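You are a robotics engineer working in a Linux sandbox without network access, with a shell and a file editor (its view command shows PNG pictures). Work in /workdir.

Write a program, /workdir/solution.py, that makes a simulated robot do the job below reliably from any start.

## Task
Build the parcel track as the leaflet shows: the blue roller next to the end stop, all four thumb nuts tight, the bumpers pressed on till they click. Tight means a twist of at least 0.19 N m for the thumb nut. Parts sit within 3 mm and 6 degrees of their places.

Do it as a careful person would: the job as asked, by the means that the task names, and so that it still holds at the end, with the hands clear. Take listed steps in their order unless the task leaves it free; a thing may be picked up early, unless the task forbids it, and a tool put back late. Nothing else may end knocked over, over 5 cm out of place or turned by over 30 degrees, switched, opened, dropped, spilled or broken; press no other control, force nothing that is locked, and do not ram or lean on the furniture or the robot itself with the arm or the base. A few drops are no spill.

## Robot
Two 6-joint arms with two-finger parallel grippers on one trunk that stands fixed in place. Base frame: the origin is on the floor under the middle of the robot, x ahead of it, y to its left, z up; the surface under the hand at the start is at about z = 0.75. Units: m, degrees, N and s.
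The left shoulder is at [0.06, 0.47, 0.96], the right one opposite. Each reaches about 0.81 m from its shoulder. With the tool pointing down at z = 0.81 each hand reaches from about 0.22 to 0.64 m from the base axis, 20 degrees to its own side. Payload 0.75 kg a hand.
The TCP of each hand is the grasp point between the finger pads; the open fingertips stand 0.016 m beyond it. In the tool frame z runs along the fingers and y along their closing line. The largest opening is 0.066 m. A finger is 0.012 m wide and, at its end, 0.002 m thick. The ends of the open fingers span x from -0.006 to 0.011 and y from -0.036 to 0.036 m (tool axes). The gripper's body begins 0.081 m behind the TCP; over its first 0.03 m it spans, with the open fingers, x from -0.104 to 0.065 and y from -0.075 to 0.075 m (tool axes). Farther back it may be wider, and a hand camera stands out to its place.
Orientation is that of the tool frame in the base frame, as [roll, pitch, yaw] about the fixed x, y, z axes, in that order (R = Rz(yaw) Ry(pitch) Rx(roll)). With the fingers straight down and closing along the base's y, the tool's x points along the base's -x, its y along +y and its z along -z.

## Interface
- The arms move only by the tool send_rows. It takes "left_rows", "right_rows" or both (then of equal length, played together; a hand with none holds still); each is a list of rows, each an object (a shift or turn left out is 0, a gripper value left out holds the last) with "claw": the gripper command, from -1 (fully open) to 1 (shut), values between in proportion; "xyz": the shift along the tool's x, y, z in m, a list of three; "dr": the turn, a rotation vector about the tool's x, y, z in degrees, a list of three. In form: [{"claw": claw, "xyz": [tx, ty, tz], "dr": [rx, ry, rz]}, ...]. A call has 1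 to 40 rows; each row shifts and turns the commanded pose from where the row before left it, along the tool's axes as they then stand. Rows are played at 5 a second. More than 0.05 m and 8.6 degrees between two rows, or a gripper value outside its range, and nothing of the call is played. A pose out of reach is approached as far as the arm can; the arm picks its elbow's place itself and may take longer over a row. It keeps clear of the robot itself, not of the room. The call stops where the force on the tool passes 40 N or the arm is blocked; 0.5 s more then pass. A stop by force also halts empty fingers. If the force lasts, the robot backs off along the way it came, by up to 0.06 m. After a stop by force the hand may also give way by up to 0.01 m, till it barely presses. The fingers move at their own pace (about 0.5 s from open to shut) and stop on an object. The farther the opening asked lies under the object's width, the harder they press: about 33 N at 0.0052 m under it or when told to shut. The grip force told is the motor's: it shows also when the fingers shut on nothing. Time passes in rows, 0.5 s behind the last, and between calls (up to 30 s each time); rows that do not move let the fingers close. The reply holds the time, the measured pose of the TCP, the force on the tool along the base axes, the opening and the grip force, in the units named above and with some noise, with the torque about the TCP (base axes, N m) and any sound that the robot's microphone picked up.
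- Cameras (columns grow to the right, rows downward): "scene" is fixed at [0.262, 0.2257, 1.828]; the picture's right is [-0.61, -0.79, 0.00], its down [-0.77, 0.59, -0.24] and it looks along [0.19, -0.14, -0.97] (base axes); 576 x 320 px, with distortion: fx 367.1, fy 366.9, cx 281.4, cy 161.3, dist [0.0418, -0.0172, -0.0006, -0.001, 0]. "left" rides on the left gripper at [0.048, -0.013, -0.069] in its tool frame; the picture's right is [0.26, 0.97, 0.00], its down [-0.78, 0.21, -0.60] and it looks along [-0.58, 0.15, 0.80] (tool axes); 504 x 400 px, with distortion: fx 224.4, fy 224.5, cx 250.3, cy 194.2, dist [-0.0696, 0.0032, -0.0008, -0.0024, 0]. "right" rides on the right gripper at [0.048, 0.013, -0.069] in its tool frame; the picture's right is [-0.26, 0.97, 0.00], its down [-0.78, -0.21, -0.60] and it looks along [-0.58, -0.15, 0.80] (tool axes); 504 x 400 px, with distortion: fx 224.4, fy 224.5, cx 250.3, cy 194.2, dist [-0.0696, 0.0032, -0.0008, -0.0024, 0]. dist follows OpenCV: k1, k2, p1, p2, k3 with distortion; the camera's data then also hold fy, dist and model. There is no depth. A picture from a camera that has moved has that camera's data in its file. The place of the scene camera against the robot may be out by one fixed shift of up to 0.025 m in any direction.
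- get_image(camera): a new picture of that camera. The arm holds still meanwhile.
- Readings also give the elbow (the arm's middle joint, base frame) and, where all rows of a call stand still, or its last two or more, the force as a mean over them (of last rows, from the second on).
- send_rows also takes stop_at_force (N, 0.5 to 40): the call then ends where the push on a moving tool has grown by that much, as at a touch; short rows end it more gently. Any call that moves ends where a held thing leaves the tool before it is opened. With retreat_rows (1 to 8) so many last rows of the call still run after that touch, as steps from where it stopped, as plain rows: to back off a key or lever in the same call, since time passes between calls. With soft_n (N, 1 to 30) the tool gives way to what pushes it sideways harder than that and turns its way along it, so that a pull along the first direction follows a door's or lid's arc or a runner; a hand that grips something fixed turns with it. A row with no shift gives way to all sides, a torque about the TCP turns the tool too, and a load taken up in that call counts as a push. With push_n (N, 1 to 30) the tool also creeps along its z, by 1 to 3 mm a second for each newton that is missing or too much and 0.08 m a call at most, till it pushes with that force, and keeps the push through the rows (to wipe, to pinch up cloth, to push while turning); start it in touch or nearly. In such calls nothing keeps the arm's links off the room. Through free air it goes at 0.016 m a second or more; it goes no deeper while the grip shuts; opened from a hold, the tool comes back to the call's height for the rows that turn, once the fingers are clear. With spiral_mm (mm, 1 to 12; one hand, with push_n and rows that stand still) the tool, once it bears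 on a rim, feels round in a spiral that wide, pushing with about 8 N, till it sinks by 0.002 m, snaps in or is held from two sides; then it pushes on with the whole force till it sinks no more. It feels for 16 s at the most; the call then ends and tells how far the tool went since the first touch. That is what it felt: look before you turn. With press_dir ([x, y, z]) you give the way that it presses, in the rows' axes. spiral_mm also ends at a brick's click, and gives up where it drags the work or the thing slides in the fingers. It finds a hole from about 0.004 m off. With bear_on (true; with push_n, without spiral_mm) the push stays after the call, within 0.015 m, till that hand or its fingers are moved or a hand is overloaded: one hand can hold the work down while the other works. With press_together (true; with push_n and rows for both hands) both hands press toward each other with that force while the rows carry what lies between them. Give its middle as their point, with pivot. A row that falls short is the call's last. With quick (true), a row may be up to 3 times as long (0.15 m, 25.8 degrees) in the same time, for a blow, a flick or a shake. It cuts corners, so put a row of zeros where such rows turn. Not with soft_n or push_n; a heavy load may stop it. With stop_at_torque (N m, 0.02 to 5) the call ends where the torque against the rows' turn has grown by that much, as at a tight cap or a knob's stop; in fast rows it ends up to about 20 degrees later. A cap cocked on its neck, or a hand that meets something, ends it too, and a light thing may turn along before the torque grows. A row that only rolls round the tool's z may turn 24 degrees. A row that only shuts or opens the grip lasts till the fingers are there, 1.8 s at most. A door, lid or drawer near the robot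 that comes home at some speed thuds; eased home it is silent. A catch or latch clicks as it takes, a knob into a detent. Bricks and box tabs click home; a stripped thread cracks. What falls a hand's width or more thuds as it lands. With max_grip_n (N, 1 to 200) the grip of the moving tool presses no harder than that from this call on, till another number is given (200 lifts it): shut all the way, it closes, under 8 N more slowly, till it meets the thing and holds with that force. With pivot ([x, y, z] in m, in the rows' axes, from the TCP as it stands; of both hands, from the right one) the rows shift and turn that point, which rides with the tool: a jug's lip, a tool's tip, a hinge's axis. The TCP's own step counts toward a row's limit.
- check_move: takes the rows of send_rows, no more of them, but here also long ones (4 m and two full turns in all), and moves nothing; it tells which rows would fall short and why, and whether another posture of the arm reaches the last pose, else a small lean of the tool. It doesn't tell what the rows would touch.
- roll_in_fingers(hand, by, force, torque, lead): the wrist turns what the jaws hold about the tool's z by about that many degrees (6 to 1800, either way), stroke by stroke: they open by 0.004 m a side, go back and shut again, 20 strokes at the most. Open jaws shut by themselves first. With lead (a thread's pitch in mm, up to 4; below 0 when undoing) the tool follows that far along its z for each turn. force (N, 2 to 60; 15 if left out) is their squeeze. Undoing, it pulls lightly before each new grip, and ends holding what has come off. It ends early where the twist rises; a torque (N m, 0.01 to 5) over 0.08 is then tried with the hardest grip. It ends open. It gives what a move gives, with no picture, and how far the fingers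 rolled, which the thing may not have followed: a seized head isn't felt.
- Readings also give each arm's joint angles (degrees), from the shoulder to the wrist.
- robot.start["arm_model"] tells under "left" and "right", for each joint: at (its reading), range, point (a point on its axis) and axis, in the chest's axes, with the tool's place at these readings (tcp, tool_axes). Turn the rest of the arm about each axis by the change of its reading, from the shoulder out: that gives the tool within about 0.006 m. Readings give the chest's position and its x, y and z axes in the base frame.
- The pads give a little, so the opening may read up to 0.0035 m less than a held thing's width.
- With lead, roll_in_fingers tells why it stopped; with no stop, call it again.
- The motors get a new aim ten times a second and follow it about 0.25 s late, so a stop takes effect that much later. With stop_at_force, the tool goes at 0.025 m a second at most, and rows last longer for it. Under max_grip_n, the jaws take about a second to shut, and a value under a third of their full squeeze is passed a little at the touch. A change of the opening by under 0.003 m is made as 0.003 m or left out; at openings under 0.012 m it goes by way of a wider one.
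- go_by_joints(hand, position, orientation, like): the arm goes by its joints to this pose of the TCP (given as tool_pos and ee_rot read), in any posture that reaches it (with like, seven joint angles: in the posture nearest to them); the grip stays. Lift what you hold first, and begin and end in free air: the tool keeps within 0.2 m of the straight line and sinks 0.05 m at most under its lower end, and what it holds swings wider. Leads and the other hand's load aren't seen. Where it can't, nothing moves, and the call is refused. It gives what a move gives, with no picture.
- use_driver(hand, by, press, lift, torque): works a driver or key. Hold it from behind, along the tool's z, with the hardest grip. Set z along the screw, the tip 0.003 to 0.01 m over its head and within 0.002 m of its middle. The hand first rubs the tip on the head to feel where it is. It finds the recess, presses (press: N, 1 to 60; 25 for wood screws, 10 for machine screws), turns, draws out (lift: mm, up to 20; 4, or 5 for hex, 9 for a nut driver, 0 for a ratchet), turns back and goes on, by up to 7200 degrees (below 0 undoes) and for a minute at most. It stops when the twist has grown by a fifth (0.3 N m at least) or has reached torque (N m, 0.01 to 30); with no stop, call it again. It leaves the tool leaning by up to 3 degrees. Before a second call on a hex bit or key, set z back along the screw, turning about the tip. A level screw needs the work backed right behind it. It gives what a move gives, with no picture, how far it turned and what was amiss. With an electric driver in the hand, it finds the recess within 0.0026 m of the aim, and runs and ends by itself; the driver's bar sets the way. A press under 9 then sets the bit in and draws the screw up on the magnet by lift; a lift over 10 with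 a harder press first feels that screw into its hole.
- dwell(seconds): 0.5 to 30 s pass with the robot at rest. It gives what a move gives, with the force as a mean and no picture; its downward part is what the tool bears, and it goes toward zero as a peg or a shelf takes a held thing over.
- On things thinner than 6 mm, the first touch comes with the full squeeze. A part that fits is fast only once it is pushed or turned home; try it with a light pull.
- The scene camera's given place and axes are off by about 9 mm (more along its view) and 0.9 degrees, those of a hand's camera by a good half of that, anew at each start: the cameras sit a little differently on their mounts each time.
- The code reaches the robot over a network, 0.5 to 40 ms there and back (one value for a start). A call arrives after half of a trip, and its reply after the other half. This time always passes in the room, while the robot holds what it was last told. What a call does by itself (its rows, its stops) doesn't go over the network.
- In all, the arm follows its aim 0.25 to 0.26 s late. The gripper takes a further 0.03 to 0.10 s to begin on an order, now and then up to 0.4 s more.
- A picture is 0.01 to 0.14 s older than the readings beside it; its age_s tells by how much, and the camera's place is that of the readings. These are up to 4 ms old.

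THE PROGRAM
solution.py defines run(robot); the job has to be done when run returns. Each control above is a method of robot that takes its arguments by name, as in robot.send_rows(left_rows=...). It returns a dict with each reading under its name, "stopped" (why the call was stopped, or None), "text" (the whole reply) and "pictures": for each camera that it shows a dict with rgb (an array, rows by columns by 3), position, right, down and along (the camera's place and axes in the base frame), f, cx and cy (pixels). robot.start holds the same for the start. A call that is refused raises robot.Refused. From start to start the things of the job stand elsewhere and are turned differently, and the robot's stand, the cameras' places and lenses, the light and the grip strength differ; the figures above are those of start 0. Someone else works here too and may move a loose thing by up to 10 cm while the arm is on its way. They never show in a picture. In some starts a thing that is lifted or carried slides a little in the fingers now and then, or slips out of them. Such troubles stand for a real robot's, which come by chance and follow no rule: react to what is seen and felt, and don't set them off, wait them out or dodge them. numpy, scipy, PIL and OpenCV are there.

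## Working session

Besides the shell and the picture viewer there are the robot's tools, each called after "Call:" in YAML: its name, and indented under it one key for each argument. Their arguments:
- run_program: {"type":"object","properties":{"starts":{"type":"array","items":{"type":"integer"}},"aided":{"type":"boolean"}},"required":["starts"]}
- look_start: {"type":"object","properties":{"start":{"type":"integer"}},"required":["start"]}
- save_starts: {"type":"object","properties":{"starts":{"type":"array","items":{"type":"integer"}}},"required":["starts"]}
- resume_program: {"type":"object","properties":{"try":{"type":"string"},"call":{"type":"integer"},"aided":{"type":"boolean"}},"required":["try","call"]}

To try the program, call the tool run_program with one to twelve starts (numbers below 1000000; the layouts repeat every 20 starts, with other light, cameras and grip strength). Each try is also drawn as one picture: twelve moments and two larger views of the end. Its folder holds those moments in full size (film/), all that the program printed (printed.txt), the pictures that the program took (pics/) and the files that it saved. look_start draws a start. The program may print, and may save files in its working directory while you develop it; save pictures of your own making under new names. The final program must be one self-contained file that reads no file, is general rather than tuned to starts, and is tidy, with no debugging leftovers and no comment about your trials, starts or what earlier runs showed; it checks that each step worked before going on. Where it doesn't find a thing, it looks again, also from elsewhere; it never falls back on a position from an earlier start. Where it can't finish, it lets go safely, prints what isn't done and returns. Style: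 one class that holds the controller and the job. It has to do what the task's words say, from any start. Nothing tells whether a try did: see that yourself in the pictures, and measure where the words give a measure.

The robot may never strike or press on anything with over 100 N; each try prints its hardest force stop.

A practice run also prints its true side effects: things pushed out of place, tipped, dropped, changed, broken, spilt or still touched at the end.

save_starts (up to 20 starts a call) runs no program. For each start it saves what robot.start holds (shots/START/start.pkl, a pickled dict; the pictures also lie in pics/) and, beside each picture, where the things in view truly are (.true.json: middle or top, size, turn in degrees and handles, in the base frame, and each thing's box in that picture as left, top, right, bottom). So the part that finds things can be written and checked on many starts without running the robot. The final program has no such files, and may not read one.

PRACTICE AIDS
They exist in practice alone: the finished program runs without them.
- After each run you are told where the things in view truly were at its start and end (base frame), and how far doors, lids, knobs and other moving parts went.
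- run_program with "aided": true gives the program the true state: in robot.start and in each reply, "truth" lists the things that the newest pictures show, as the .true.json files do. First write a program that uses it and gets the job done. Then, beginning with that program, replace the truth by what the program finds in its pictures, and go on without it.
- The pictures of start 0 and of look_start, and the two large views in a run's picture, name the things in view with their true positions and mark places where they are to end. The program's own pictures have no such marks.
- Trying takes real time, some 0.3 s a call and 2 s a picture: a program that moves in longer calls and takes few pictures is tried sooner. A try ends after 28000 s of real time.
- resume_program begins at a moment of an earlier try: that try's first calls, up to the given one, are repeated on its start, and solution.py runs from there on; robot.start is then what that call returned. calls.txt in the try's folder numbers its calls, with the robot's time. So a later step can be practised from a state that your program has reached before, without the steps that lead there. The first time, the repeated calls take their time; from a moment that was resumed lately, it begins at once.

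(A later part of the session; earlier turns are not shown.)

Call:
run_program:
  starts: [143,149,151,152,154,156,158,159,162,173,175,177]
  aided: false

```text
start 143: the program ran to its end; ended at 2238 s after 1018 calls; force stops 0; side effects: none; picture: runs/037_start143/film.png
truly, at the start (base frame, m): steel roller middle [0.549, 0.245, 0.771], turned 0.0 degrees; steel roller middle [0.345, 0.245, 0.771], turned 0.0 degrees; steel roller middle [0.6, 0.245, 0.771], turned 0.0 degrees; steel roller middle [0.396, 0.245, 0.771], turned 0.0 degrees; steel roller middle [0.651, 0.245, 0.771], turned 0.0 degrees; steel roller middle [0.498, 0.245, 0.771], turned 0.0 degrees; brake roller middle [0.447, 0.245, 0.771], turned 0.0 degrees; end stop middle [0.5, -0.48, 0.789], turned -90.0 degrees; side guide middle [0.422, -0.1, 0.765], turned -90.0 degrees; side guide middle [0.366, -0.08, 0.765], turned -90.0 degrees; entry bumper middle [0.615, -0.35, 0.769], turned -90.0 degrees; thumb nut middle [0.53, -0.35, 0.767], turned -90.0 degrees; thumb nut middle [0.53, -0.412, 0.767], turned -90.0 degrees; entry bumper middle [0.622, -0.461, 0.769], turned 98.0 degrees; thumb nut middle [0.455, -0.35, 0.767], turned -90.0 degrees; thumb nut middle [0.424, -0.431, 0.767], turned -93.0 degrees
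truly, at the end (base frame, m): steel roller middle [0.559, -0.089, 0.796], turned -90.0 degrees; steel roller middle [0.559, 0.003, 0.796], turned -90.0 degrees; steel roller middle [0.561, -0.135, 0.796], turned -90.0 degrees; steel roller middle [0.558, -0.043, 0.796], turned -90.0 degrees; steel roller middle [0.56, -0.182, 0.796], turned -90.0 degrees; steel roller middle [0.56, 0.049, 0.796], turned -90.0 degrees; brake roller middle [0.56, -0.227, 0.796], turned 90.0 degrees; end stop middle [0.56, -0.272, 0.809], turned -90.0 degrees; side guide middle [0.636, -0.089, 0.811], turned -90.0 degrees; side guide middle [0.483, -0.09, 0.811], turned -90.0 degrees; entry bumper middle [0.635, 0.095, 0.815], turned -123.0 degrees; thumb nut middle [0.484, -0.205, 0.827], turned -65.0 degrees; thumb nut middle [0.483, 0.025, 0.827], turned -38.0 degrees; entry bumper middle [0.483, 0.094, 0.815], turned -157.0 degrees; thumb nut middle [0.636, -0.204, 0.827], turned -139.0 degrees; thumb nut middle [0.635, 0.026, 0.827], turned -24.0 degrees
all done

start 149: the program ran to its end; ended at 1898 s after 872 calls; force stops 0; side effects: none; picture: runs/037_start149/film.png
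truly, at the start (base frame, m): steel roller middle [0.499, 0.345, 0.771], turned 0.0 degrees; steel roller middle [0.295, 0.345, 0.771], turned 0.0 degrees; steel roller middle [0.55, 0.345, 0.771], turned 0.0 degrees; steel roller middle [0.346, 0.345, 0.771], turned 0.0 degrees; steel roller middle [0.601, 0.345, 0.771], turned 0.0 degrees; steel roller middle [0.448, 0.345, 0.771], turned 0.0 degrees; brake roller middle [0.397, 0.345, 0.771], turned 0.0 degrees; end stop middle [0.45, -0.38, 0.789], turned -90.0 degrees; side guide middle [0.372, 0.0, 0.765], turned -90.0 degrees; side guide middle [0.316, 0.02, 0.765], turned -90.0 degrees; entry bumper middle [0.565, -0.25, 0.769], turned -90.0 degrees; thumb nut middle [0.48, -0.25, 0.767], turned -90.0 degrees; thumb nut middle [0.48, -0.312, 0.767], turned -90.0 degrees; entry bumper middle [0.557, -0.319, 0.769], turned -178.0 degrees; thumb nut middle [0.405, -0.25, 0.767], turned -90.0 degrees; thumb nut middle [0.319, -0.36, 0.767], turned 166.0 degrees
truly, at the end (base frame, m): steel roller middle [0.507, 0.056, 0.796], turned -91.0 degrees; steel roller middle [0.509, -0.036, 0.796], turned -90.0 degrees; steel roller middle [0.508, 0.102, 0.796], turned -91.0 degrees; steel roller middle [0.508, -0.082, 0.796], turned -91.0 degrees; steel roller middle [0.509, 0.148, 0.796], turned -91.0 degrees; steel roller middle [0.507, 0.011, 0.796], turned -90.0 degrees; brake roller middle [0.508, -0.127, 0.796], turned 90.0 degrees; end stop middle [0.507, -0.172, 0.809], turned -90.0 degrees; side guide middle [0.584, 0.01, 0.811], turned -90.0 degrees; side guide middle [0.432, 0.012, 0.811], turned -91.0 degrees; entry bumper middle [0.585, 0.194, 0.815], turned -58.0 degrees; thumb nut middle [0.431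, -0.104, 0.827], turned -66.0 degrees; thumb nut middle [0.585, 0.125, 0.827], turned 8.0 degrees; entry bumper middle [0.433, 0.195, 0.815], turned -136.0 degrees; thumb nut middle [0.583, -0.105, 0.827], turned -146.0 degrees; thumb nut middle [0.433, 0.126, 0.827], turned -90.0 degrees
all done

start 151: the program ran to its end; ended at 2315 s after 1059 calls; force stops 0; side effects: none; picture: runs/037_start151/film.png
truly, at the start (base frame, m): steel roller middle [0.599, 0.295, 0.771], turned 0.0 degrees; steel roller middle [0.395, 0.295, 0.771], turned 0.0 degrees; steel roller middle [0.65, 0.295, 0.771], turned 0.0 degrees; steel roller middle [0.446, 0.295, 0.771], turned 0.0 degrees; steel roller middle [0.701, 0.295, 0.771], turned 0.0 degrees; steel roller middle [0.548, 0.295, 0.771], turned 0.0 degrees; brake roller middle [0.497, 0.295, 0.771], turned 0.0 degrees; end stop middle [0.55, -0.43, 0.789], turned -90.0 degrees; side guide middle [0.472, -0.05, 0.765], turned -90.0 degrees; side guide middle [0.388, -0.034, 0.765], turned -98.0 degrees; entry bumper middle [0.665, -0.3, 0.769], turned -90.0 degrees; thumb nut middle [0.58, -0.3, 0.767], turned -90.0 degrees; thumb nut middle [0.58, -0.362, 0.767], turned -90.0 degrees; entry bumper middle [0.665, -0.362, 0.769], turned -90.0 degrees; thumb nut middle [0.505, -0.3, 0.767], turned -90.0 degrees; thumb nut middle [0.401, -0.332, 0.767], turned -12.0 degrees
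truly, at the end (base frame, m): steel roller middle [0.609, -0.04, 0.796], turned -90.0 degrees; steel roller middle [0.608, 0.053, 0.796], turned -90.0 degrees; steel roller middle [0.608, -0.085, 0.796], turned -90.0 degrees; steel roller middle [0.607, 0.007, 0.796], turned -90.0 degrees; steel roller middle [0.608, -0.131, 0.796], turned 90.0 degrees; steel roller middle [0.607, 0.098, 0.796], turned -90.0 degrees; brake roller middle [0.608, -0.177, 0.796], turned 90.0 degrees; end stop middle [0.609, -0.222, 0.809], turned -90.0 degrees; side guide middle [0.685, -0.041, 0.811], turned -90.0 degrees; side guide middle [0.532, -0.039, 0.811], turned -90.0 degrees; entry bumper middle [0.684, 0.144, 0.815], turned -116.0 degrees; thumb nut middle [0.684, 0.075, 0.827], turned -57.0 degrees; thumb nut middle [0.532, 0.075, 0.827], turned -6.0 degrees; entry bumper middle [0.532, 0.144, 0.815], turned -52.0 degrees; thumb nut middle [0.684, -0.155, 0.827], turned -164.0 degrees; thumb nut middle [0.532, -0.155, 0.827], turned -60.0 degrees
all done

start 152: the program ran to its end; ended at 1996 s after 848 calls; force stops 0; side effects: none; picture: runs/037_start152/film.png
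truly, at the start (base frame, m): steel roller middle [0.449, 0.295, 0.771], turned 0.0 degrees; steel roller middle [0.245, 0.295, 0.771], turned 0.0 degrees; steel roller middle [0.5, 0.295, 0.771], turned 0.0 degrees; steel roller middle [0.296, 0.295, 0.771], turned 0.0 degrees; steel roller middle [0.551, 0.295, 0.771], turned 0.0 degrees; steel roller middle [0.398, 0.295, 0.771], turned 0.0 degrees; brake roller middle [0.347, 0.295, 0.771], turned 0.0 degrees; end stop middle [0.4, -0.43, 0.789], turned -90.0 degrees; side guide middle [0.322, -0.05, 0.765], turned -90.0 degrees; side guide middle [0.236, -0.093, 0.765], turned -84.0 degrees; entry bumper middle [0.515, -0.3, 0.769], turned -90.0 degrees; thumb nut middle [0.43, -0.3, 0.767], turned -90.0 degrees; thumb nut middle [0.433, -0.371, 0.767], turned 6.0 degrees; entry bumper middle [0.515, -0.362, 0.769], turned -90.0 degrees; thumb nut middle [0.355, -0.3, 0.767], turned -90.0 degrees; thumb nut middle [0.269, -0.405, 0.767], turned 175.0 degrees
truly, at the end (base frame, m): steel roller middle [0.459, 0.005, 0.796], turned -91.0 degrees; steel roller middle [0.459, -0.087, 0.796], turned -91.0 degrees; steel roller middle [0.459, 0.051, 0.796], turned -91.0 degrees; steel roller middle [0.459, -0.132, 0.796], turned -90.0 degrees; steel roller middle [0.459, 0.098, 0.796], turned -90.0 degrees; steel roller middle [0.459, -0.04, 0.796], turned -90.0 degrees; brake roller middle [0.459, -0.178, 0.796], turned -90.0 degrees; end stop middle [0.458, -0.222, 0.809], turned -90.0 degrees; side guide middle [0.535, -0.041, 0.811], turned -90.0 degrees; side guide middle [0.383, -0.04, 0.811], turned -91.0 degrees; entry bumper middle [0.536, 0.143, 0.815], turned -63.0 degrees; thumb nut middle [0.382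, -0.155, 0.827], turned -57.0 degrees; thumb nut middle [0.535, 0.074, 0.827], turned 85.0 degrees; entry bumper middle [0.384, 0.144, 0.815], turned -57.0 degrees; thumb nut middle [0.534, -0.156, 0.827], turned 9.0 degrees; thumb nut middle [0.383, 0.075, 0.827], turned -91.0 degrees
all done

start 154: the program ran to its end; ended at 1917 s after 873 calls; force stops 0; side effects: none; picture: runs/037_start154/film.png
truly, at the start (base frame, m): steel roller middle [0.499, 0.395, 0.771], turned 0.0 degrees; steel roller middle [0.295, 0.395, 0.771], turned 0.0 degrees; steel roller middle [0.55, 0.395, 0.771], turned 0.0 degrees; steel roller middle [0.346, 0.395, 0.771], turned 0.0 degrees; steel roller middle [0.601, 0.395, 0.771], turned 0.0 degrees; steel roller middle [0.448, 0.395, 0.771], turned 0.0 degrees; brake roller middle [0.397, 0.395, 0.771], turned 0.0 degrees; end stop middle [0.45, -0.33, 0.789], turned -90.0 degrees; side guide middle [0.372, 0.05, 0.765], turned -90.0 degrees; side guide middle [0.316, 0.07, 0.765], turned -90.0 degrees; entry bumper middle [0.565, -0.2, 0.769], turned -90.0 degrees; thumb nut middle [0.48, -0.2, 0.767], turned -90.0 degrees; thumb nut middle [0.477, -0.28, 0.767], turned 77.0 degrees; entry bumper middle [0.565, -0.262, 0.769], turned -90.0 degrees; thumb nut middle [0.405, -0.2, 0.767], turned -90.0 degrees; thumb nut middle [0.306, -0.274, 0.767], turned -23.0 degrees
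truly, at the end (base frame, m): steel roller middle [0.509, 0.106, 0.796], turned -90.0 degrees; steel roller middle [0.51, 0.014, 0.796], turned -90.0 degrees; steel roller middle [0.509, 0.152, 0.796], turned -90.0 degrees; steel roller middle [0.51, -0.032, 0.796], turned -90.0 degrees; steel roller middle [0.508, 0.198, 0.796], turned -90.0 degrees; steel roller middle [0.508, 0.06, 0.796], turned -90.0 degrees; brake roller middle [0.51, -0.078, 0.796], turned -90.0 degrees; end stop middle [0.51, -0.121, 0.809], turned -90.0 degrees; side guide middle [0.585, 0.059, 0.811], turned -90.0 degrees; side guide middle [0.434, 0.061, 0.811], turned -90.0 degrees; entry bumper middle [0.586, 0.244, 0.815], turned -80.0 degrees; thumb nut middle [0.433, -0.055, 0.827], turned -82.0 degrees; thumb nut middle [0.433, 0.175, 0.827], turned 168.0 degrees; entry bumper middle [0.434, 0.244, 0.815], turned -75.0 degrees; thumb nut middle [0.585, -0.055, 0.827], turned -139.0 degrees; thumb nut middle [0.585, 0.175, 0.827], turned 52.0 degrees
all done

start 156: the program ran to its end; ended at 2092 s after 993 calls; force stops 0; side effects: none; picture: runs/037_start156/film.png
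truly, at the start (base frame, m): steel roller middle [0.549, 0.395, 0.771], turned 0.0 degrees; steel roller middle [0.345, 0.395, 0.771], turned 0.0 degrees; steel roller middle [0.6, 0.395, 0.771], turned 0.0 degrees; steel roller middle [0.396, 0.395, 0.771], turned 0.0 degrees; steel roller middle [0.651, 0.395, 0.771], turned 0.0 degrees; steel roller middle [0.498, 0.395, 0.771], turned 0.0 degrees; brake roller middle [0.447, 0.395, 0.771], turned 0.0 degrees; end stop middle [0.5, -0.33, 0.789], turned -90.0 degrees; side guide middle [0.422, 0.05, 0.765], turned -90.0 degrees; side guide middle [0.366, 0.07, 0.765], turned -90.0 degrees; entry bumper middle [0.615, -0.2, 0.769], turned -90.0 degrees; thumb nut middle [0.53, -0.2, 0.767], turned -90.0 degrees; thumb nut middle [0.53, -0.262, 0.767], turned -90.0 degrees; entry bumper middle [0.615, -0.262, 0.769], turned -90.0 degrees; thumb nut middle [0.455, -0.2, 0.767], turned -90.0 degrees; thumb nut middle [0.455, -0.262, 0.767], turned -90.0 degrees
truly, at the end (base frame, m): steel roller middle [0.56, 0.105, 0.796], turned -90.0 degrees; steel roller middle [0.559, 0.014, 0.796], turned -90.0 degrees; steel roller middle [0.561, 0.151, 0.796], turned -90.0 degrees; steel roller middle [0.561, -0.033, 0.796], turned -90.0 degrees; steel roller middle [0.56, 0.197, 0.796], turned -90.0 degrees; steel roller middle [0.56, 0.06, 0.796], turned -90.0 degrees; brake roller middle [0.562, -0.078, 0.796], turned -90.0 degrees; end stop middle [0.561, -0.122, 0.809], turned -90.0 degrees; side guide middle [0.636, 0.061, 0.811], turned -90.0 degrees; side guide middle [0.484, 0.06, 0.811], turned -90.0 degrees; entry bumper middle [0.635, 0.244, 0.815], turned -72.0 degrees; thumb nut middle [0.484, -0.056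, 0.827], turned -76.0 degrees; thumb nut middle [0.483, 0.174, 0.827], turned -78.0 degrees; entry bumper middle [0.483, 0.243, 0.815], turned -30.0 degrees; thumb nut middle [0.636, -0.055, 0.827], turned -26.0 degrees; thumb nut middle [0.635, 0.175, 0.827], turned -22.0 degrees
all done

start 158: the program ran to its end; ended at 1844 s after 812 calls; force stops 0; side effects: none; picture: runs/037_start158/film.png
truly, at the start (base frame, m): steel roller middle [0.499, 0.395, 0.771], turned 0.0 degrees; steel roller middle [0.295, 0.395, 0.771], turned 0.0 degrees; steel roller middle [0.55, 0.395, 0.771], turned 0.0 degrees; steel roller middle [0.346, 0.395, 0.771], turned 0.0 degrees; steel roller middle [0.601, 0.395, 0.771], turned 0.0 degrees; steel roller middle [0.448, 0.395, 0.771], turned 0.0 degrees; brake roller middle [0.397, 0.395, 0.771], turned 0.0 degrees; end stop middle [0.45, -0.33, 0.789], turned -90.0 degrees; side guide middle [0.372, 0.05, 0.765], turned -90.0 degrees; side guide middle [0.298, 0.106, 0.765], turned -76.0 degrees; entry bumper middle [0.565, -0.2, 0.769], turned -90.0 degrees; thumb nut middle [0.48, -0.2, 0.767], turned -90.0 degrees; thumb nut middle [0.483, -0.274, 0.767], turned -113.0 degrees; entry bumper middle [0.565, -0.262, 0.769], turned -90.0 degrees; thumb nut middle [0.405, -0.2, 0.767], turned -90.0 degrees; thumb nut middle [0.319, -0.281, 0.767], turned -106.0 degrees
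truly, at the end (base frame, m): steel roller middle [0.509, 0.106, 0.796], turned -90.0 degrees; steel roller middle [0.51, 0.015, 0.796], turned -90.0 degrees; steel roller middle [0.51, 0.152, 0.796], turned -90.0 degrees; steel roller middle [0.511, -0.031, 0.796], turned -90.0 degrees; steel roller middle [0.509, 0.198, 0.796], turned -90.0 degrees; steel roller middle [0.51, 0.06, 0.796], turned -90.0 degrees; brake roller middle [0.51, -0.077, 0.796], turned 90.0 degrees; end stop middle [0.511, -0.122, 0.809], turned -90.0 degrees; side guide middle [0.587, 0.06, 0.811], turned -90.0 degrees; side guide middle [0.434, 0.061, 0.811], turned -90.0 degrees; entry bumper middle [0.586, 0.244, 0.815], turned -98.0 degrees; thumb nut middle [0.434, -0.055, 0.827], turned -61.0 degrees; thumb nut middle [0.434, 0.175, 0.827], turned -16.0 degrees; entry bumper middle [0.434, 0.244, 0.815], turned -109.0 degrees; thumb nut middle [0.586, -0.055, 0.827], turned -174.0 degrees; thumb nut middle [0.586, 0.175, 0.827], turned -93.0 degrees
all done

start 159: the program ran to its end; ended at 2021 s after 914 calls; force stops 0; side effects: none; picture: runs/037_start159/film.png
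truly, at the start (base frame, m): steel roller middle [0.499, 0.395, 0.771], turned 0.0 degrees; steel roller middle [0.295, 0.395, 0.771], turned 0.0 degrees; steel roller middle [0.55, 0.395, 0.771], turned 0.0 degrees; steel roller middle [0.346, 0.395, 0.771], turned 0.0 degrees; steel roller middle [0.601, 0.395, 0.771], turned 0.0 degrees; steel roller middle [0.448, 0.395, 0.771], turned 0.0 degrees; brake roller middle [0.397, 0.395, 0.771], turned 0.0 degrees; end stop middle [0.45, -0.33, 0.789], turned -90.0 degrees; side guide middle [0.372, 0.05, 0.765], turned -90.0 degrees; side guide middle [0.316, 0.07, 0.765], turned -90.0 degrees; entry bumper middle [0.565, -0.2, 0.769], turned -90.0 degrees; thumb nut middle [0.48, -0.2, 0.767], turned -90.0 degrees; thumb nut middle [0.48, -0.262, 0.767], turned -90.0 degrees; entry bumper middle [0.568, -0.293, 0.769], turned 108.0 degrees; thumb nut middle [0.405, -0.2, 0.767], turned -90.0 degrees; thumb nut middle [0.387, -0.291, 0.767], turned 146.0 degrees
truly, at the end (base frame, m): steel roller middle [0.509, 0.106, 0.796], turned -90.0 degrees; steel roller middle [0.509, 0.014, 0.796], turned -90.0 degrees; steel roller middle [0.509, 0.152, 0.796], turned -90.0 degrees; steel roller middle [0.51, -0.033, 0.796], turned 90.0 degrees; steel roller middle [0.509, 0.197, 0.796], turned -91.0 degrees; steel roller middle [0.509, 0.059, 0.796], turned -91.0 degrees; brake roller middle [0.509, -0.078, 0.796], turned -90.0 degrees; end stop middle [0.508, -0.122, 0.809], turned -90.0 degrees; side guide middle [0.586, 0.06, 0.811], turned -90.0 degrees; side guide middle [0.434, 0.06, 0.811], turned -90.0 degrees; entry bumper middle [0.586, 0.243, 0.815], turned -52.0 degrees; thumb nut middle [0.432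, -0.055, 0.827], turned -100.0 degrees; thumb nut middle [0.434, 0.175, 0.827], turned 126.0 degrees; entry bumper middle [0.434, 0.244, 0.815], turned 128.0 degrees; thumb nut middle [0.584, -0.056, 0.827], turned 19.0 degrees; thumb nut middle [0.586, 0.174, 0.827], turned -100.0 degrees
all done

start 162: the program ran to its end; ended at 887 s after 414 calls; force stops 0; side effects: none; picture: runs/037_start162/film.png
truly, at the start (base frame, m): steel roller middle [0.599, 0.295, 0.771], turned 0.0 degrees; steel roller middle [0.395, 0.295, 0.771], turned 0.0 degrees; steel roller middle [0.65, 0.295, 0.771], turned 0.0 degrees; steel roller middle [0.446, 0.295, 0.771], turned 0.0 degrees; steel roller middle [0.701, 0.295, 0.771], turned 0.0 degrees; steel roller middle [0.548, 0.295, 0.771], turned 0.0 degrees; brake roller middle [0.497, 0.295, 0.771], turned 0.0 degrees; end stop middle [0.55, -0.43, 0.789], turned -90.0 degrees; side guide middle [0.472, -0.05, 0.765], turned -90.0 degrees; side guide middle [0.416, -0.03, 0.765], turned -90.0 degrees; entry bumper middle [0.665, -0.3, 0.769], turned -90.0 degrees; thumb nut middle [0.58, -0.3, 0.767], turned -90.0 degrees; thumb nut middle [0.58, -0.362, 0.767], turned -90.0 degrees; entry bumper middle [0.665, -0.362, 0.769], turned -90.0 degrees; thumb nut middle [0.505, -0.3, 0.767], turned -90.0 degrees; thumb nut middle [0.489, -0.384, 0.767], turned -19.0 degrees
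truly, at the end (base frame, m): steel roller middle [0.611, -0.04, 0.796], turned -90.0 degrees; steel roller middle [0.61, 0.051, 0.796], turned -90.0 degrees; steel roller middle [0.611, -0.086, 0.796], turned -90.0 degrees; steel roller middle [0.61, 0.006, 0.796], turned -90.0 degrees; steel roller middle [0.611, -0.132, 0.796], turned -90.0 degrees; steel roller middle [0.611, 0.098, 0.796], turned -90.0 degrees; brake roller middle [0.611, -0.178, 0.796], turned -90.0 degrees; end stop middle [0.611, -0.222, 0.809], turned -90.0 degrees; side guide middle [0.687, -0.04, 0.811], turned -90.0 degrees; side guide middle [0.507, -0.027, 0.765], turned -88.0 degrees; entry bumper middle [0.665, -0.3, 0.769], turned -90.0 degrees; thumb nut middle [0.58, -0.3, 0.767], turned -90.0 degrees; thumb nut middle [0.58, -0.362, 0.767], turned -90.0 degrees; entry bumper middle [0.665, -0.362, 0.769], turned -90.0 degrees; thumb nut middle [0.505, -0.3, 0.767], turned -90.0 degrees; thumb nut middle [0.489, -0.384, 0.767], turned -19.0 degrees
RuntimeError: neither hand can bring guide 2 to its place

start 173: the program ran to its end; ended at 2421 s after 1281 calls; force stops 0; side effects: none; picture: runs/037_start173/film.png
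truly, at the start (base frame, m): steel roller middle [0.599, 0.395, 0.771], turned 0.0 degrees; steel roller middle [0.395, 0.395, 0.771], turned 0.0 degrees; steel roller middle [0.65, 0.395, 0.771], turned 0.0 degrees; steel roller middle [0.446, 0.395, 0.771], turned 0.0 degrees; steel roller middle [0.701, 0.395, 0.771], turned 0.0 degrees; steel roller middle [0.548, 0.395, 0.771], turned 0.0 degrees; brake roller middle [0.497, 0.395, 0.771], turned 0.0 degrees; end stop middle [0.55, -0.33, 0.789], turned -90.0 degrees; side guide middle [0.472, 0.05, 0.765], turned -90.0 degrees; side guide middle [0.388, 0.122, 0.765], turned 96.0 degrees; entry bumper middle [0.665, -0.2, 0.769], turned -90.0 degrees; thumb nut middle [0.58, -0.2, 0.767], turned -90.0 degrees; thumb nut middle [0.58, -0.262, 0.767], turned -90.0 degrees; entry bumper middle [0.665, -0.262, 0.769], turned -90.0 degrees; thumb nut middle [0.505, -0.2, 0.767], turned -90.0 degrees; thumb nut middle [0.412, -0.281, 0.767], turned 45.0 degrees
truly, at the end (base frame, m): steel roller middle [0.608, 0.153, 0.796], turned -90.0 degrees; steel roller middle [0.61, 0.06, 0.796], turned -90.0 degrees; steel roller middle [0.609, 0.198, 0.796], turned -90.0 degrees; steel roller middle [0.611, 0.014, 0.796], turned -90.0 degrees; steel roller middle [0.609, -0.032, 0.796], turned -90.0 degrees; steel roller middle [0.61, 0.107, 0.796], turned -90.0 degrees; brake roller middle [0.61, -0.077, 0.796], turned -90.0 degrees; end stop middle [0.61, -0.121, 0.809], turned -90.0 degrees; side guide middle [0.686, 0.061, 0.811], turned -90.0 degrees; side guide middle [0.532, 0.061, 0.811], turned 90.0 degrees; entry bumper middle [0.685, 0.245, 0.815], turned -110.0 degrees; thumb nut middle [0.533, -0.055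, 0.827], turned -90.0 degrees; thumb nut middle [0.685, 0.176, 0.827], turned -79.0 degrees; entry bumper middle [0.533, 0.244, 0.815], turned -60.0 degrees; thumb nut middle [0.685, -0.054, 0.827], turned 167.0 degrees; thumb nut middle [0.533, 0.175, 0.827], turned 76.0 degrees
all done

start 175: the program ran to its end; ended at 2488 s after 1294 calls; force stops 0; side effects: none; picture: runs/037_start175/film.png
truly, at the start (base frame, m): steel roller middle [0.599, 0.395, 0.771], turned 0.0 degrees; steel roller middle [0.395, 0.395, 0.771], turned 0.0 degrees; steel roller middle [0.65, 0.395, 0.771], turned 0.0 degrees; steel roller middle [0.446, 0.395, 0.771], turned 0.0 degrees; steel roller middle [0.701, 0.395, 0.771], turned 0.0 degrees; steel roller middle [0.548, 0.395, 0.771], turned 0.0 degrees; brake roller middle [0.497, 0.395, 0.771], turned 0.0 degrees; end stop middle [0.55, -0.33, 0.789], turned -90.0 degrees; side guide middle [0.472, 0.05, 0.765], turned -90.0 degrees; side guide middle [0.388, -0.057, 0.765], turned 96.0 degrees; entry bumper middle [0.665, -0.2, 0.769], turned -90.0 degrees; thumb nut middle [0.58, -0.2, 0.767], turned -90.0 degrees; thumb nut middle [0.58, -0.262, 0.767], turned -90.0 degrees; entry bumper middle [0.665, -0.262, 0.769], turned -90.0 degrees; thumb nut middle [0.505, -0.2, 0.767], turned -90.0 degrees; thumb nut middle [0.47, -0.277, 0.767], turned -32.0 degrees
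truly, at the end (base frame, m): steel roller middle [0.608, 0.151, 0.796], turned -90.0 degrees; steel roller middle [0.608, 0.06, 0.796], turned -90.0 degrees; steel roller middle [0.609, 0.197, 0.796], turned -90.0 degrees; steel roller middle [0.609, 0.014, 0.796], turned -90.0 degrees; steel roller middle [0.609, -0.032, 0.796], turned -90.0 degrees; steel roller middle [0.608, 0.105, 0.796], turned -90.0 degrees; brake roller middle [0.609, -0.078, 0.796], turned -90.0 degrees; end stop middle [0.608, -0.122, 0.809], turned -90.0 degrees; side guide middle [0.685, 0.06, 0.811], turned -90.0 degrees; side guide middle [0.532, 0.061, 0.811], turned 90.0 degrees; entry bumper middle [0.685, 0.244, 0.815], turned -112.0 degrees; thumb nut middle [0.684, -0.055, 0.827], turned -178.0 degrees; thumb nut middle [0.532, 0.175, 0.827], turned -142.0 degrees; entry bumper middle [0.533, 0.244, 0.815], turned -60.0 degrees; thumb nut middle [0.532, -0.055, 0.827], turned -25.0 degrees; thumb nut middle [0.684, 0.175, 0.827], turned 94.0 degrees
all done

start 177: the program ran to its end; ended at 1664 s after 732 calls; force stops 0; side effects: none; picture: runs/037_start177/film.png
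truly, at the start (base frame, m): steel roller middle [0.499, 0.395, 0.771], turned 0.0 degrees; steel roller middle [0.295, 0.395, 0.771], turned 0.0 degrees; steel roller middle [0.55, 0.395, 0.771], turned 0.0 degrees; steel roller middle [0.346, 0.395, 0.771], turned 0.0 degrees; steel roller middle [0.601, 0.395, 0.771], turned 0.0 degrees; steel roller middle [0.448, 0.395, 0.771], turned 0.0 degrees; brake roller middle [0.397, 0.395, 0.771], turned 0.0 degrees; end stop middle [0.45, -0.33, 0.789], turned -90.0 degrees; side guide middle [0.372, 0.05, 0.765], turned -90.0 degrees; side guide middle [0.316, 0.07, 0.765], turned -90.0 degrees; entry bumper middle [0.565, -0.2, 0.769], turned -90.0 degrees; thumb nut middle [0.48, -0.2, 0.767], turned -90.0 degrees; thumb nut middle [0.48, -0.262, 0.767], turned -90.0 degrees; entry bumper middle [0.565, -0.262, 0.769], turned -90.0 degrees; thumb nut middle [0.405, -0.2, 0.767], turned -90.0 degrees; thumb nut middle [0.394, -0.288, 0.767], turned 155.0 degrees
truly, at the end (base frame, m): steel roller middle [0.507, 0.106, 0.796], turned -90.0 degrees; steel roller middle [0.509, 0.014, 0.796], turned -90.0 degrees; steel roller middle [0.507, 0.152, 0.796], turned -90.0 degrees; steel roller middle [0.509, -0.032, 0.796], turned -90.0 degrees; steel roller middle [0.507, 0.198, 0.796], turned -90.0 degrees; steel roller middle [0.508, 0.06, 0.796], turned -90.0 degrees; brake roller middle [0.509, -0.077, 0.796], turned 90.0 degrees; end stop middle [0.508, -0.122, 0.809], turned -90.0 degrees; side guide middle [0.584, 0.06, 0.811], turned -90.0 degrees; side guide middle [0.431, 0.061, 0.811], turned -90.0 degrees; entry bumper middle [0.566, -0.2, 0.769], turned -90.0 degrees; thumb nut middle [0.431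, -0.055, 0.827], turned -121.0 degrees; thumb nut middle [0.583, -0.055, 0.827], turned -32.0 degrees; thumb nut middle [0.375, -0.115, 0.767], turned 131.0 degrees; thumb nut middle [0.584, 0.175, 0.827], turned -128.0 degrees; track frame middle [0.507, 0.06, 0.792], turned -90.0 degrees
RuntimeError: neither hand can get at nut 4
```

```bash
cd /workdir && ./sm.py 037 | cut -c1-210 | grep -v "^ *$" | awk '!s[substr($0,index($0," ")+12)]++' | sed -E 's/ (st|bl)[0-9]\+[0-9]+//g' | head -60
```

```text
== 143 gu2+54 gu1+25 nu2+102 nu3+98 nu4+208 nu1+107 bu2+44 bu1+46
    * shifted 1 36st
== 149 gu2+41 gu1+27 nu4+114 nu2+90 nu3+129 nu1+103 bu2+53 bu1+46
    * shifted 2 236bl 269gu
== 151 gu1+37 gu2+26 nu3+128 
   FAIL@549 12 nut nut 2 is not where it was [fit_nut, take, pick, seize]
    nu4+107 nu2+193 nu1+119 bu2+52 bu1+45
    * shifted 1 878nu
== 152 
   FAIL@217 7 blue blue 1 does not show in the other hand [fit_long, fetch, hand_over]
    gu1+24 gu2+34 nu1+89 nu2+96 nu3+109 nu4+106 bu2+43 bu1+44
    * shifted 2 44st 226bl
    * the arm can't take that pose from this posture 1 542
== 154 gu2+27 gu1+28 nu3+131 nu2+99 nu1+140 nu4+103 bu1+43 bu2+45
    * shifted 1 201bl
== 156 gu2+49 gu1+29 
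   FAIL@506 11 nut nut 4 is not between the fingers [fit_nut, screw]
    nu4+185 nu2+102 nu3+128 nu1+109 bu2+48 bu1+53
    * shifted 1 182st
    * the held thing left the tool; the commanded pose i 1 506
== 158 gu2+42 gu1+25 nu2+114 nu3+87 nu1+104 nu4+104 bu2+45 bu1+42
    * shifted 1 88st
== 159 gu2+25 gu1+29 nu2+127 nu3+92 
   FAIL@584 13 nut nut 1 is not where it was [fit_nut, take, pick, seize]
    nu1+133 nu4+124 bu2+47 bu1+48
== 162 gu1+36 
   FAIL@381 10 guide the right arm was stopped: the held thing left the tool [fit_long, thread, line_up, travel, drive, drive, send, send]
   FAIL@389 10 guide neither hand can bring guide 2 to its place [fit_long, fetch]
    * shifted 1 373gu
    * the held thing left the tool; the commanded pose i 1 381
== 173 gu1+46 gu2+29 nu3+376 nu1+101 nu2+157 nu4+109 bu2+56 bu1+46
    * shifted 2 942nu 956nu
== 175 gu2+158 gu1+25 
   FAIL@518 11 nut the right arm cannot reach there [fit_nut, start_nut, swing, reach]
    nu3+388 nu4+97 nu1+130 nu2+104 bu2+51 bu1+35
    * shifted 3 440gu 514nu 525nu
== 177 gu2+34 gu1+24 
   FAIL@330 11 nut nut 2 is not where it was [fit_nut, take, pick, seize]
   FAIL@339 11 nut neither hand can get at nut 4 [fit_nut, take]
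    nu1+146 nu3+91 
   FAIL@560 13 nut neither hand can get at nut 4 [fit_nut, take]
    nu2+117 
   FAIL@678 14 nut neither hand can get at nut 4 [fit_nut, take]
    * shifted 1 224bl
```

```bash
cd /workdir; ls; wc -l src/*; du -sh runs
```

```text
ba.py
crop.py
dev.py
dev2.py
dev3.py
e1.py
e10.py
e11.py
e12.py
e13.py
e14.py
e15.py
e16.py
e17.py
e18.py
e2.py
e3.py
e4.py
e5.py
e6.py
e7.py
e8.py
e9.py
ed.py
fake.py
final.py
geo.py
lg.sh
lib0.py
map.npy
mk.sh
mkfinal.sh
mo.py
mont.py
p1.py
p10.py
p11.py
p12.py
p13.py
p14.py
p15.py
p16.py
p2.py
p3.py
p4.py
p5.py
p6.py
p7.py
p8.py
p9.py
pics
runs
shots
sm.py
sn.py
solution.py
spots.json
src
src_bak1
src_bak10
src_bak2
src_bak3
src_bak4
src_bak5
src_bak6
src_bak7
src_bak8
src_bak9
start0
t1.py
t10.py
t11.py
t12.py
t13.py
t14.py
t15.py
t16.py
t17.py
t2.py
t20.py
t21.py
t22.py
t23.py
t24.py
t25.py
t26.py
t27.py
t28.py
t29.py
t3.py
t30.py
t31.py
t32.py
t33.py
t34.py
t35.py
t36.py
t37.py
t38.py
t39.py
t4.py
t40.py
t41.py
t42.py
t43.py
t44.py
t45.py
t46.py
t47.py
t48.py
t49.py
t5.py
t50.py
t51.py
t52.py
t53.py
t54.py
t55.py
t56.py
t57.py
t58.py
t59.py
t6.py
t60.py
t61.py
t62.py
t63.py
t64.py
t65.py
t66.py
t67.py
t68.py
t69.py
t7.py
t70.py
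t71.py
t72.py
t73.py
t74.py
t75.py
t76.py
t77.py
t8.py
t80.py
t81.py
t9.py
t93.py
t94.py
t95.py
t96.py
t97.py
t98.py
t99.py
v
zo.py
     6 src/0_head.txt
    81 src/a_geom.py
   104 src/b_arm.py
   371 src/c_vision.py
   144 src/d_parts.py
   460 src/e_core.py
   525 src/f_job.py
   242 src/g_nuts.py
   108 src/g_zflow.py
   103 src/x_dev.py
  2144 total
6.0G	runs
```

```bash
cd /workdir; cat src/a_geom.py src/b_arm.py
```

```text
import itertools

import cv2
import numpy as np
from scipy.linalg import block_diag
from scipy.spatial import ConvexHull
from scipy.spatial.transform import Rotation

EX, EY, EZ = np.eye(3)


def rating(option):
    """Options are compared by the cost or score that they begin with."""
    return option[0]


# ---------------------------------------------------------------- rigid motions

def unit(v):
    return np.asarray(v, float) / np.linalg.norm(v)


def turn(axis, degrees):
    return Rotation.from_rotvec(unit(axis) * np.radians(degrees)).as_matrix()


def pose(position=(0, 0, 0), rotation=None):
    T = np.eye(4)
    T[:3, 3] = position
    if rotation is not None:
        T[:3, :3] = rotation
    return T


def inverse(T):
    return pose(-T[:3, :3].T @ T[:3, 3], T[:3, :3].T)


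def carry(T, points):
    return np.asarray(points, float) @ T[:3, :3].T + T[:3, 3]


def rotvec(R):
    return Rotation.from_matrix(R).as_rotvec()


def motion(twist, centre=(0, 0, 0)):
    """The motion that turns by twist[3:] (rad) about centre and then shifts by twist[:3]."""
    R = Rotation.from_rotvec(twist[3:]).as_matrix()
    return pose(twist[:3] + np.asarray(centre) - R @ np.asarray(centre), R)


def difference(A, B):
    """The twist about B's origin that takes pose B to pose A."""
    return np.r_[A[:3, 3] - B[:3, 3], rotvec(A[:3, :3] @ B[:3, :3].T)]


def lever(arm):
    """Maps a twist about one point to the same twist about a point that lies arm away."""
    L = np.eye(6)
    L[:3, 3:] = np.cross(np.eye(3), arm).T
    return L


def raised(T, height):
    return pose((0, 0, height)) @ T


def beside(attempt):
    """Small level shifts that wind outward from no shift at all."""
    return 0.0006 * np.sqrt(attempt) * np.array([np.cos(2.4 * attempt), np.sin(2.4 * attempt)])


def spread(mm, degrees, axes=np.eye(3)):
    """Covariance of a twist from its standard deviations along and about the given axes."""
    C = np.zeros((6, 6))
    C[:3, :3] = axes @ np.diag((np.ones(3) * mm / 1000) ** 2) @ axes.T
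    C[3:, 3:] = axes @ np.diag(np.radians(np.ones(3) * degrees) ** 2) @ axes.T
    return C


# ---------------------------------------------------------------- arm

HANDS = ("left", "right")
SIDE = {"left": 1, "right": -1}

# The joints' senses, the links' lengths, the wrist's farthest reach, and the elbow's angles near full stretch.
SENSE = {"left": np.array([-1, 1, 1, -1, 1, -1]), "right": np.ones(6)}
UPPER_ARM, FOREARM, WRIST = np.array([0.05955, 0, 0.3]), 0.3, 0.1998
REACH, STRAIGHTEST, STRAIGHT = 0.6015, np.radians(25.2), 11.2
TRUNK_FRONT, TRUNK_TOP = 0.179, 0.84
DOWN, FINGERTIP = np.diag([-1.0, 1.0, -1.0]), np.array([(-0.0022, 0, 0.016), (0.0071, 0, 0.016)])
JOINT_RANGE = np.radians([[-100, -60, 14, -150, 6, -168], [100, 68, 160, 150, 120, 168]])
STIFFNESS = np.array([100, 265, 227, 20, 40, 15.0])
DEAD_ZONE = np.radians([0.03, 0.03, 0.05, 0.1, 0.07, 0.15])


def other(hand):
    return HANDS[hand == HANDS[0]]


def shoulder(hand):
    return pose((0.06, 0.47 * SIDE[hand], 0.96))


def claw_for(opening):
    return float(np.clip(1 - opening / 0.033, -1, 1))


def about_y(angle):
    c, s = np.cos(angle), np.sin(angle)
    return np.array([[c, 0, s], [0, 1, 0], [-s, 0, c]])


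def about_z(angle):
    c, s = np.cos(angle), np.sin(angle)
    return np.array([[c, -s, 0], [s, c, 0], [0, 0, 1]])


def chain(q):
    """The tool's pose from the shoulder, and the twist that each joint gives it."""
    upper = about_z(q[0]) @ about_y(q[1])
    fore = upper @ about_y(q[2]) @ about_z(q[3])
    tool = fore @ about_y(q[4]) @ about_z(q[5])
    elbow = upper @ UPPER_ARM
    wrist = elbow + FOREARM * fore[:, 2]
    tip = wrist + WRIST * tool[:, 2]
    axes = np.array([EZ, upper[:, 1], upper[:, 1], fore[:, 2], fore[:, 1], tool[:, 2]])
    levers = np.array([tip, tip, tip - elbow, tip - wrist, tip - wrist, tip - wrist])
    return pose(tip, tool), np.vstack([np.cross(axes, levers).T, axes.T])


def joints_for(T):
    """Joint angles for a tool pose given from the shoulder, elbow up; None where it is out of reach."""
    w = T[:3, 3] - WRIST * T[:3, 2]
    upper, crook = np.linalg.norm(UPPER_ARM), np.arctan2(UPPER_ARM[0], UPPER_ARM[2])
    cosine = (w @ w - upper ** 2 - FOREARM ** 2) / (2 * upper * FOREARM)
    if w @ w > REACH ** 2 or cosine < -1:
        return None
    bend = np.arccos(cosine)
    waist = np.arctan2(w[1], w[0])
    lift = np.arctan2(np.hypot(w[0], w[1]), w[2]) - np.arctan2(FOREARM * np.sin(bend), upper + FOREARM * cosine)
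    M = (about_z(waist) @ about_y(lift + bend)).T @ T[:3, :3]
    return np.array([waist, lift - crook, bend + crook, np.arctan2(M[1, 2], M[0, 2]),
                     np.arccos(np.clip(M[2, 2], -1, 1)), np.arctan2(M[2, 1], -M[2, 0])])


def friction_band(q):
    """How far each joint rests from its command after it has risen (first row) and fallen (second row)."""
    load = -chain(q)[1][2]
    return np.radians([(-0.11, -0.4, -0.3, -0.15, -0.13, -0.12) + load * (0, 1.45, 1.5, 4.5, 1.5, 0),
                       (0.14, 0.15, 0.0, 0.08, 0.12, 0.1) + load * (0, 3.5, 2.6, 4.5, 1.5, 0)])


def finger(side, opening):
    """One finger in the tool's frame; only the sharp outline near its tip counts as edges."""
    def placed(mm):
        return np.array(mm, float) / 1000 * (1, side, 1) + (0, side * opening / 2, 0)

    heel, toe, back = (-2.2, 0, 16), (7.1, 0, 16), (7.1, 3.1, 16)
    wedge = polyhedron(placed([heel, toe, back, (-2.2, 2, 16), (-25.5, 6.35, -50), (-25.5, 18, -50),
                               (15.65, 20.3, -25), (15.65, 5, -25), (12, 7, -50), (12, 24, -50)]), "robot", edges=False)
    lines = [placed(line) for line in ((heel, (-16.2, 3.8, -23.6)), (heel, toe), (back, (13.9, 16.9, -16.8)))]
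    wedge["points"] = np.vstack([np.linspace(a, b, n)[1:-1] for (a, b), n in zip(lines, (42, 14, 42))])
    wedge["tangents"] = np.vstack([[unit(b - a)] * n for (a, b), n in zip(lines, (40, 12, 40))])
    section = ((15.65, -25), (21.5, -42), (24, -50), (21, -58), (12, -85), (-24, -85), (-28, -58), (-25.5, -50))
    root = polyhedron(placed([(x, y, z) for x, z in section for y in (2 - z / 11, 20.3 if z > -30 else 27)]),
                      "robot", edges=False)
    return [wedge, root]


def palm(hand):
    """Finger rail, motor housing, the block on its back, and the hand camera on its bracket, in the tool's frame."""
    y = -13 * SIDE[hand]
    spans = [((-32, 28), (-75, 75), (-115, -81)), ((-36, 32), (-40, 40), (-200, -115)),
             ((-104, -36), (-27, 27), (-135, -81)), ((26, 52), (y - 6, y + 6), (-94, -78))]
    R = turn(EZ, -15 * SIDE[hand]) @ turn(EY, -37)
    camera = (48, y, -69) + np.array(list(itertools.product((-9, 9), (-9, 9), (-18, -0.5)))) @ R.T
    return ([box(*(np.array(span) / 1000), "robot", edges=False) for span in spans]
            + [polyhedron(camera / 1000, "robot", edges=False)])


FINGER_SKIN, PALM_SKIN = skin(finger(1, 0), 0.0035), {hand: skin(palm(hand), 0.008) for hand in HANDS}
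```

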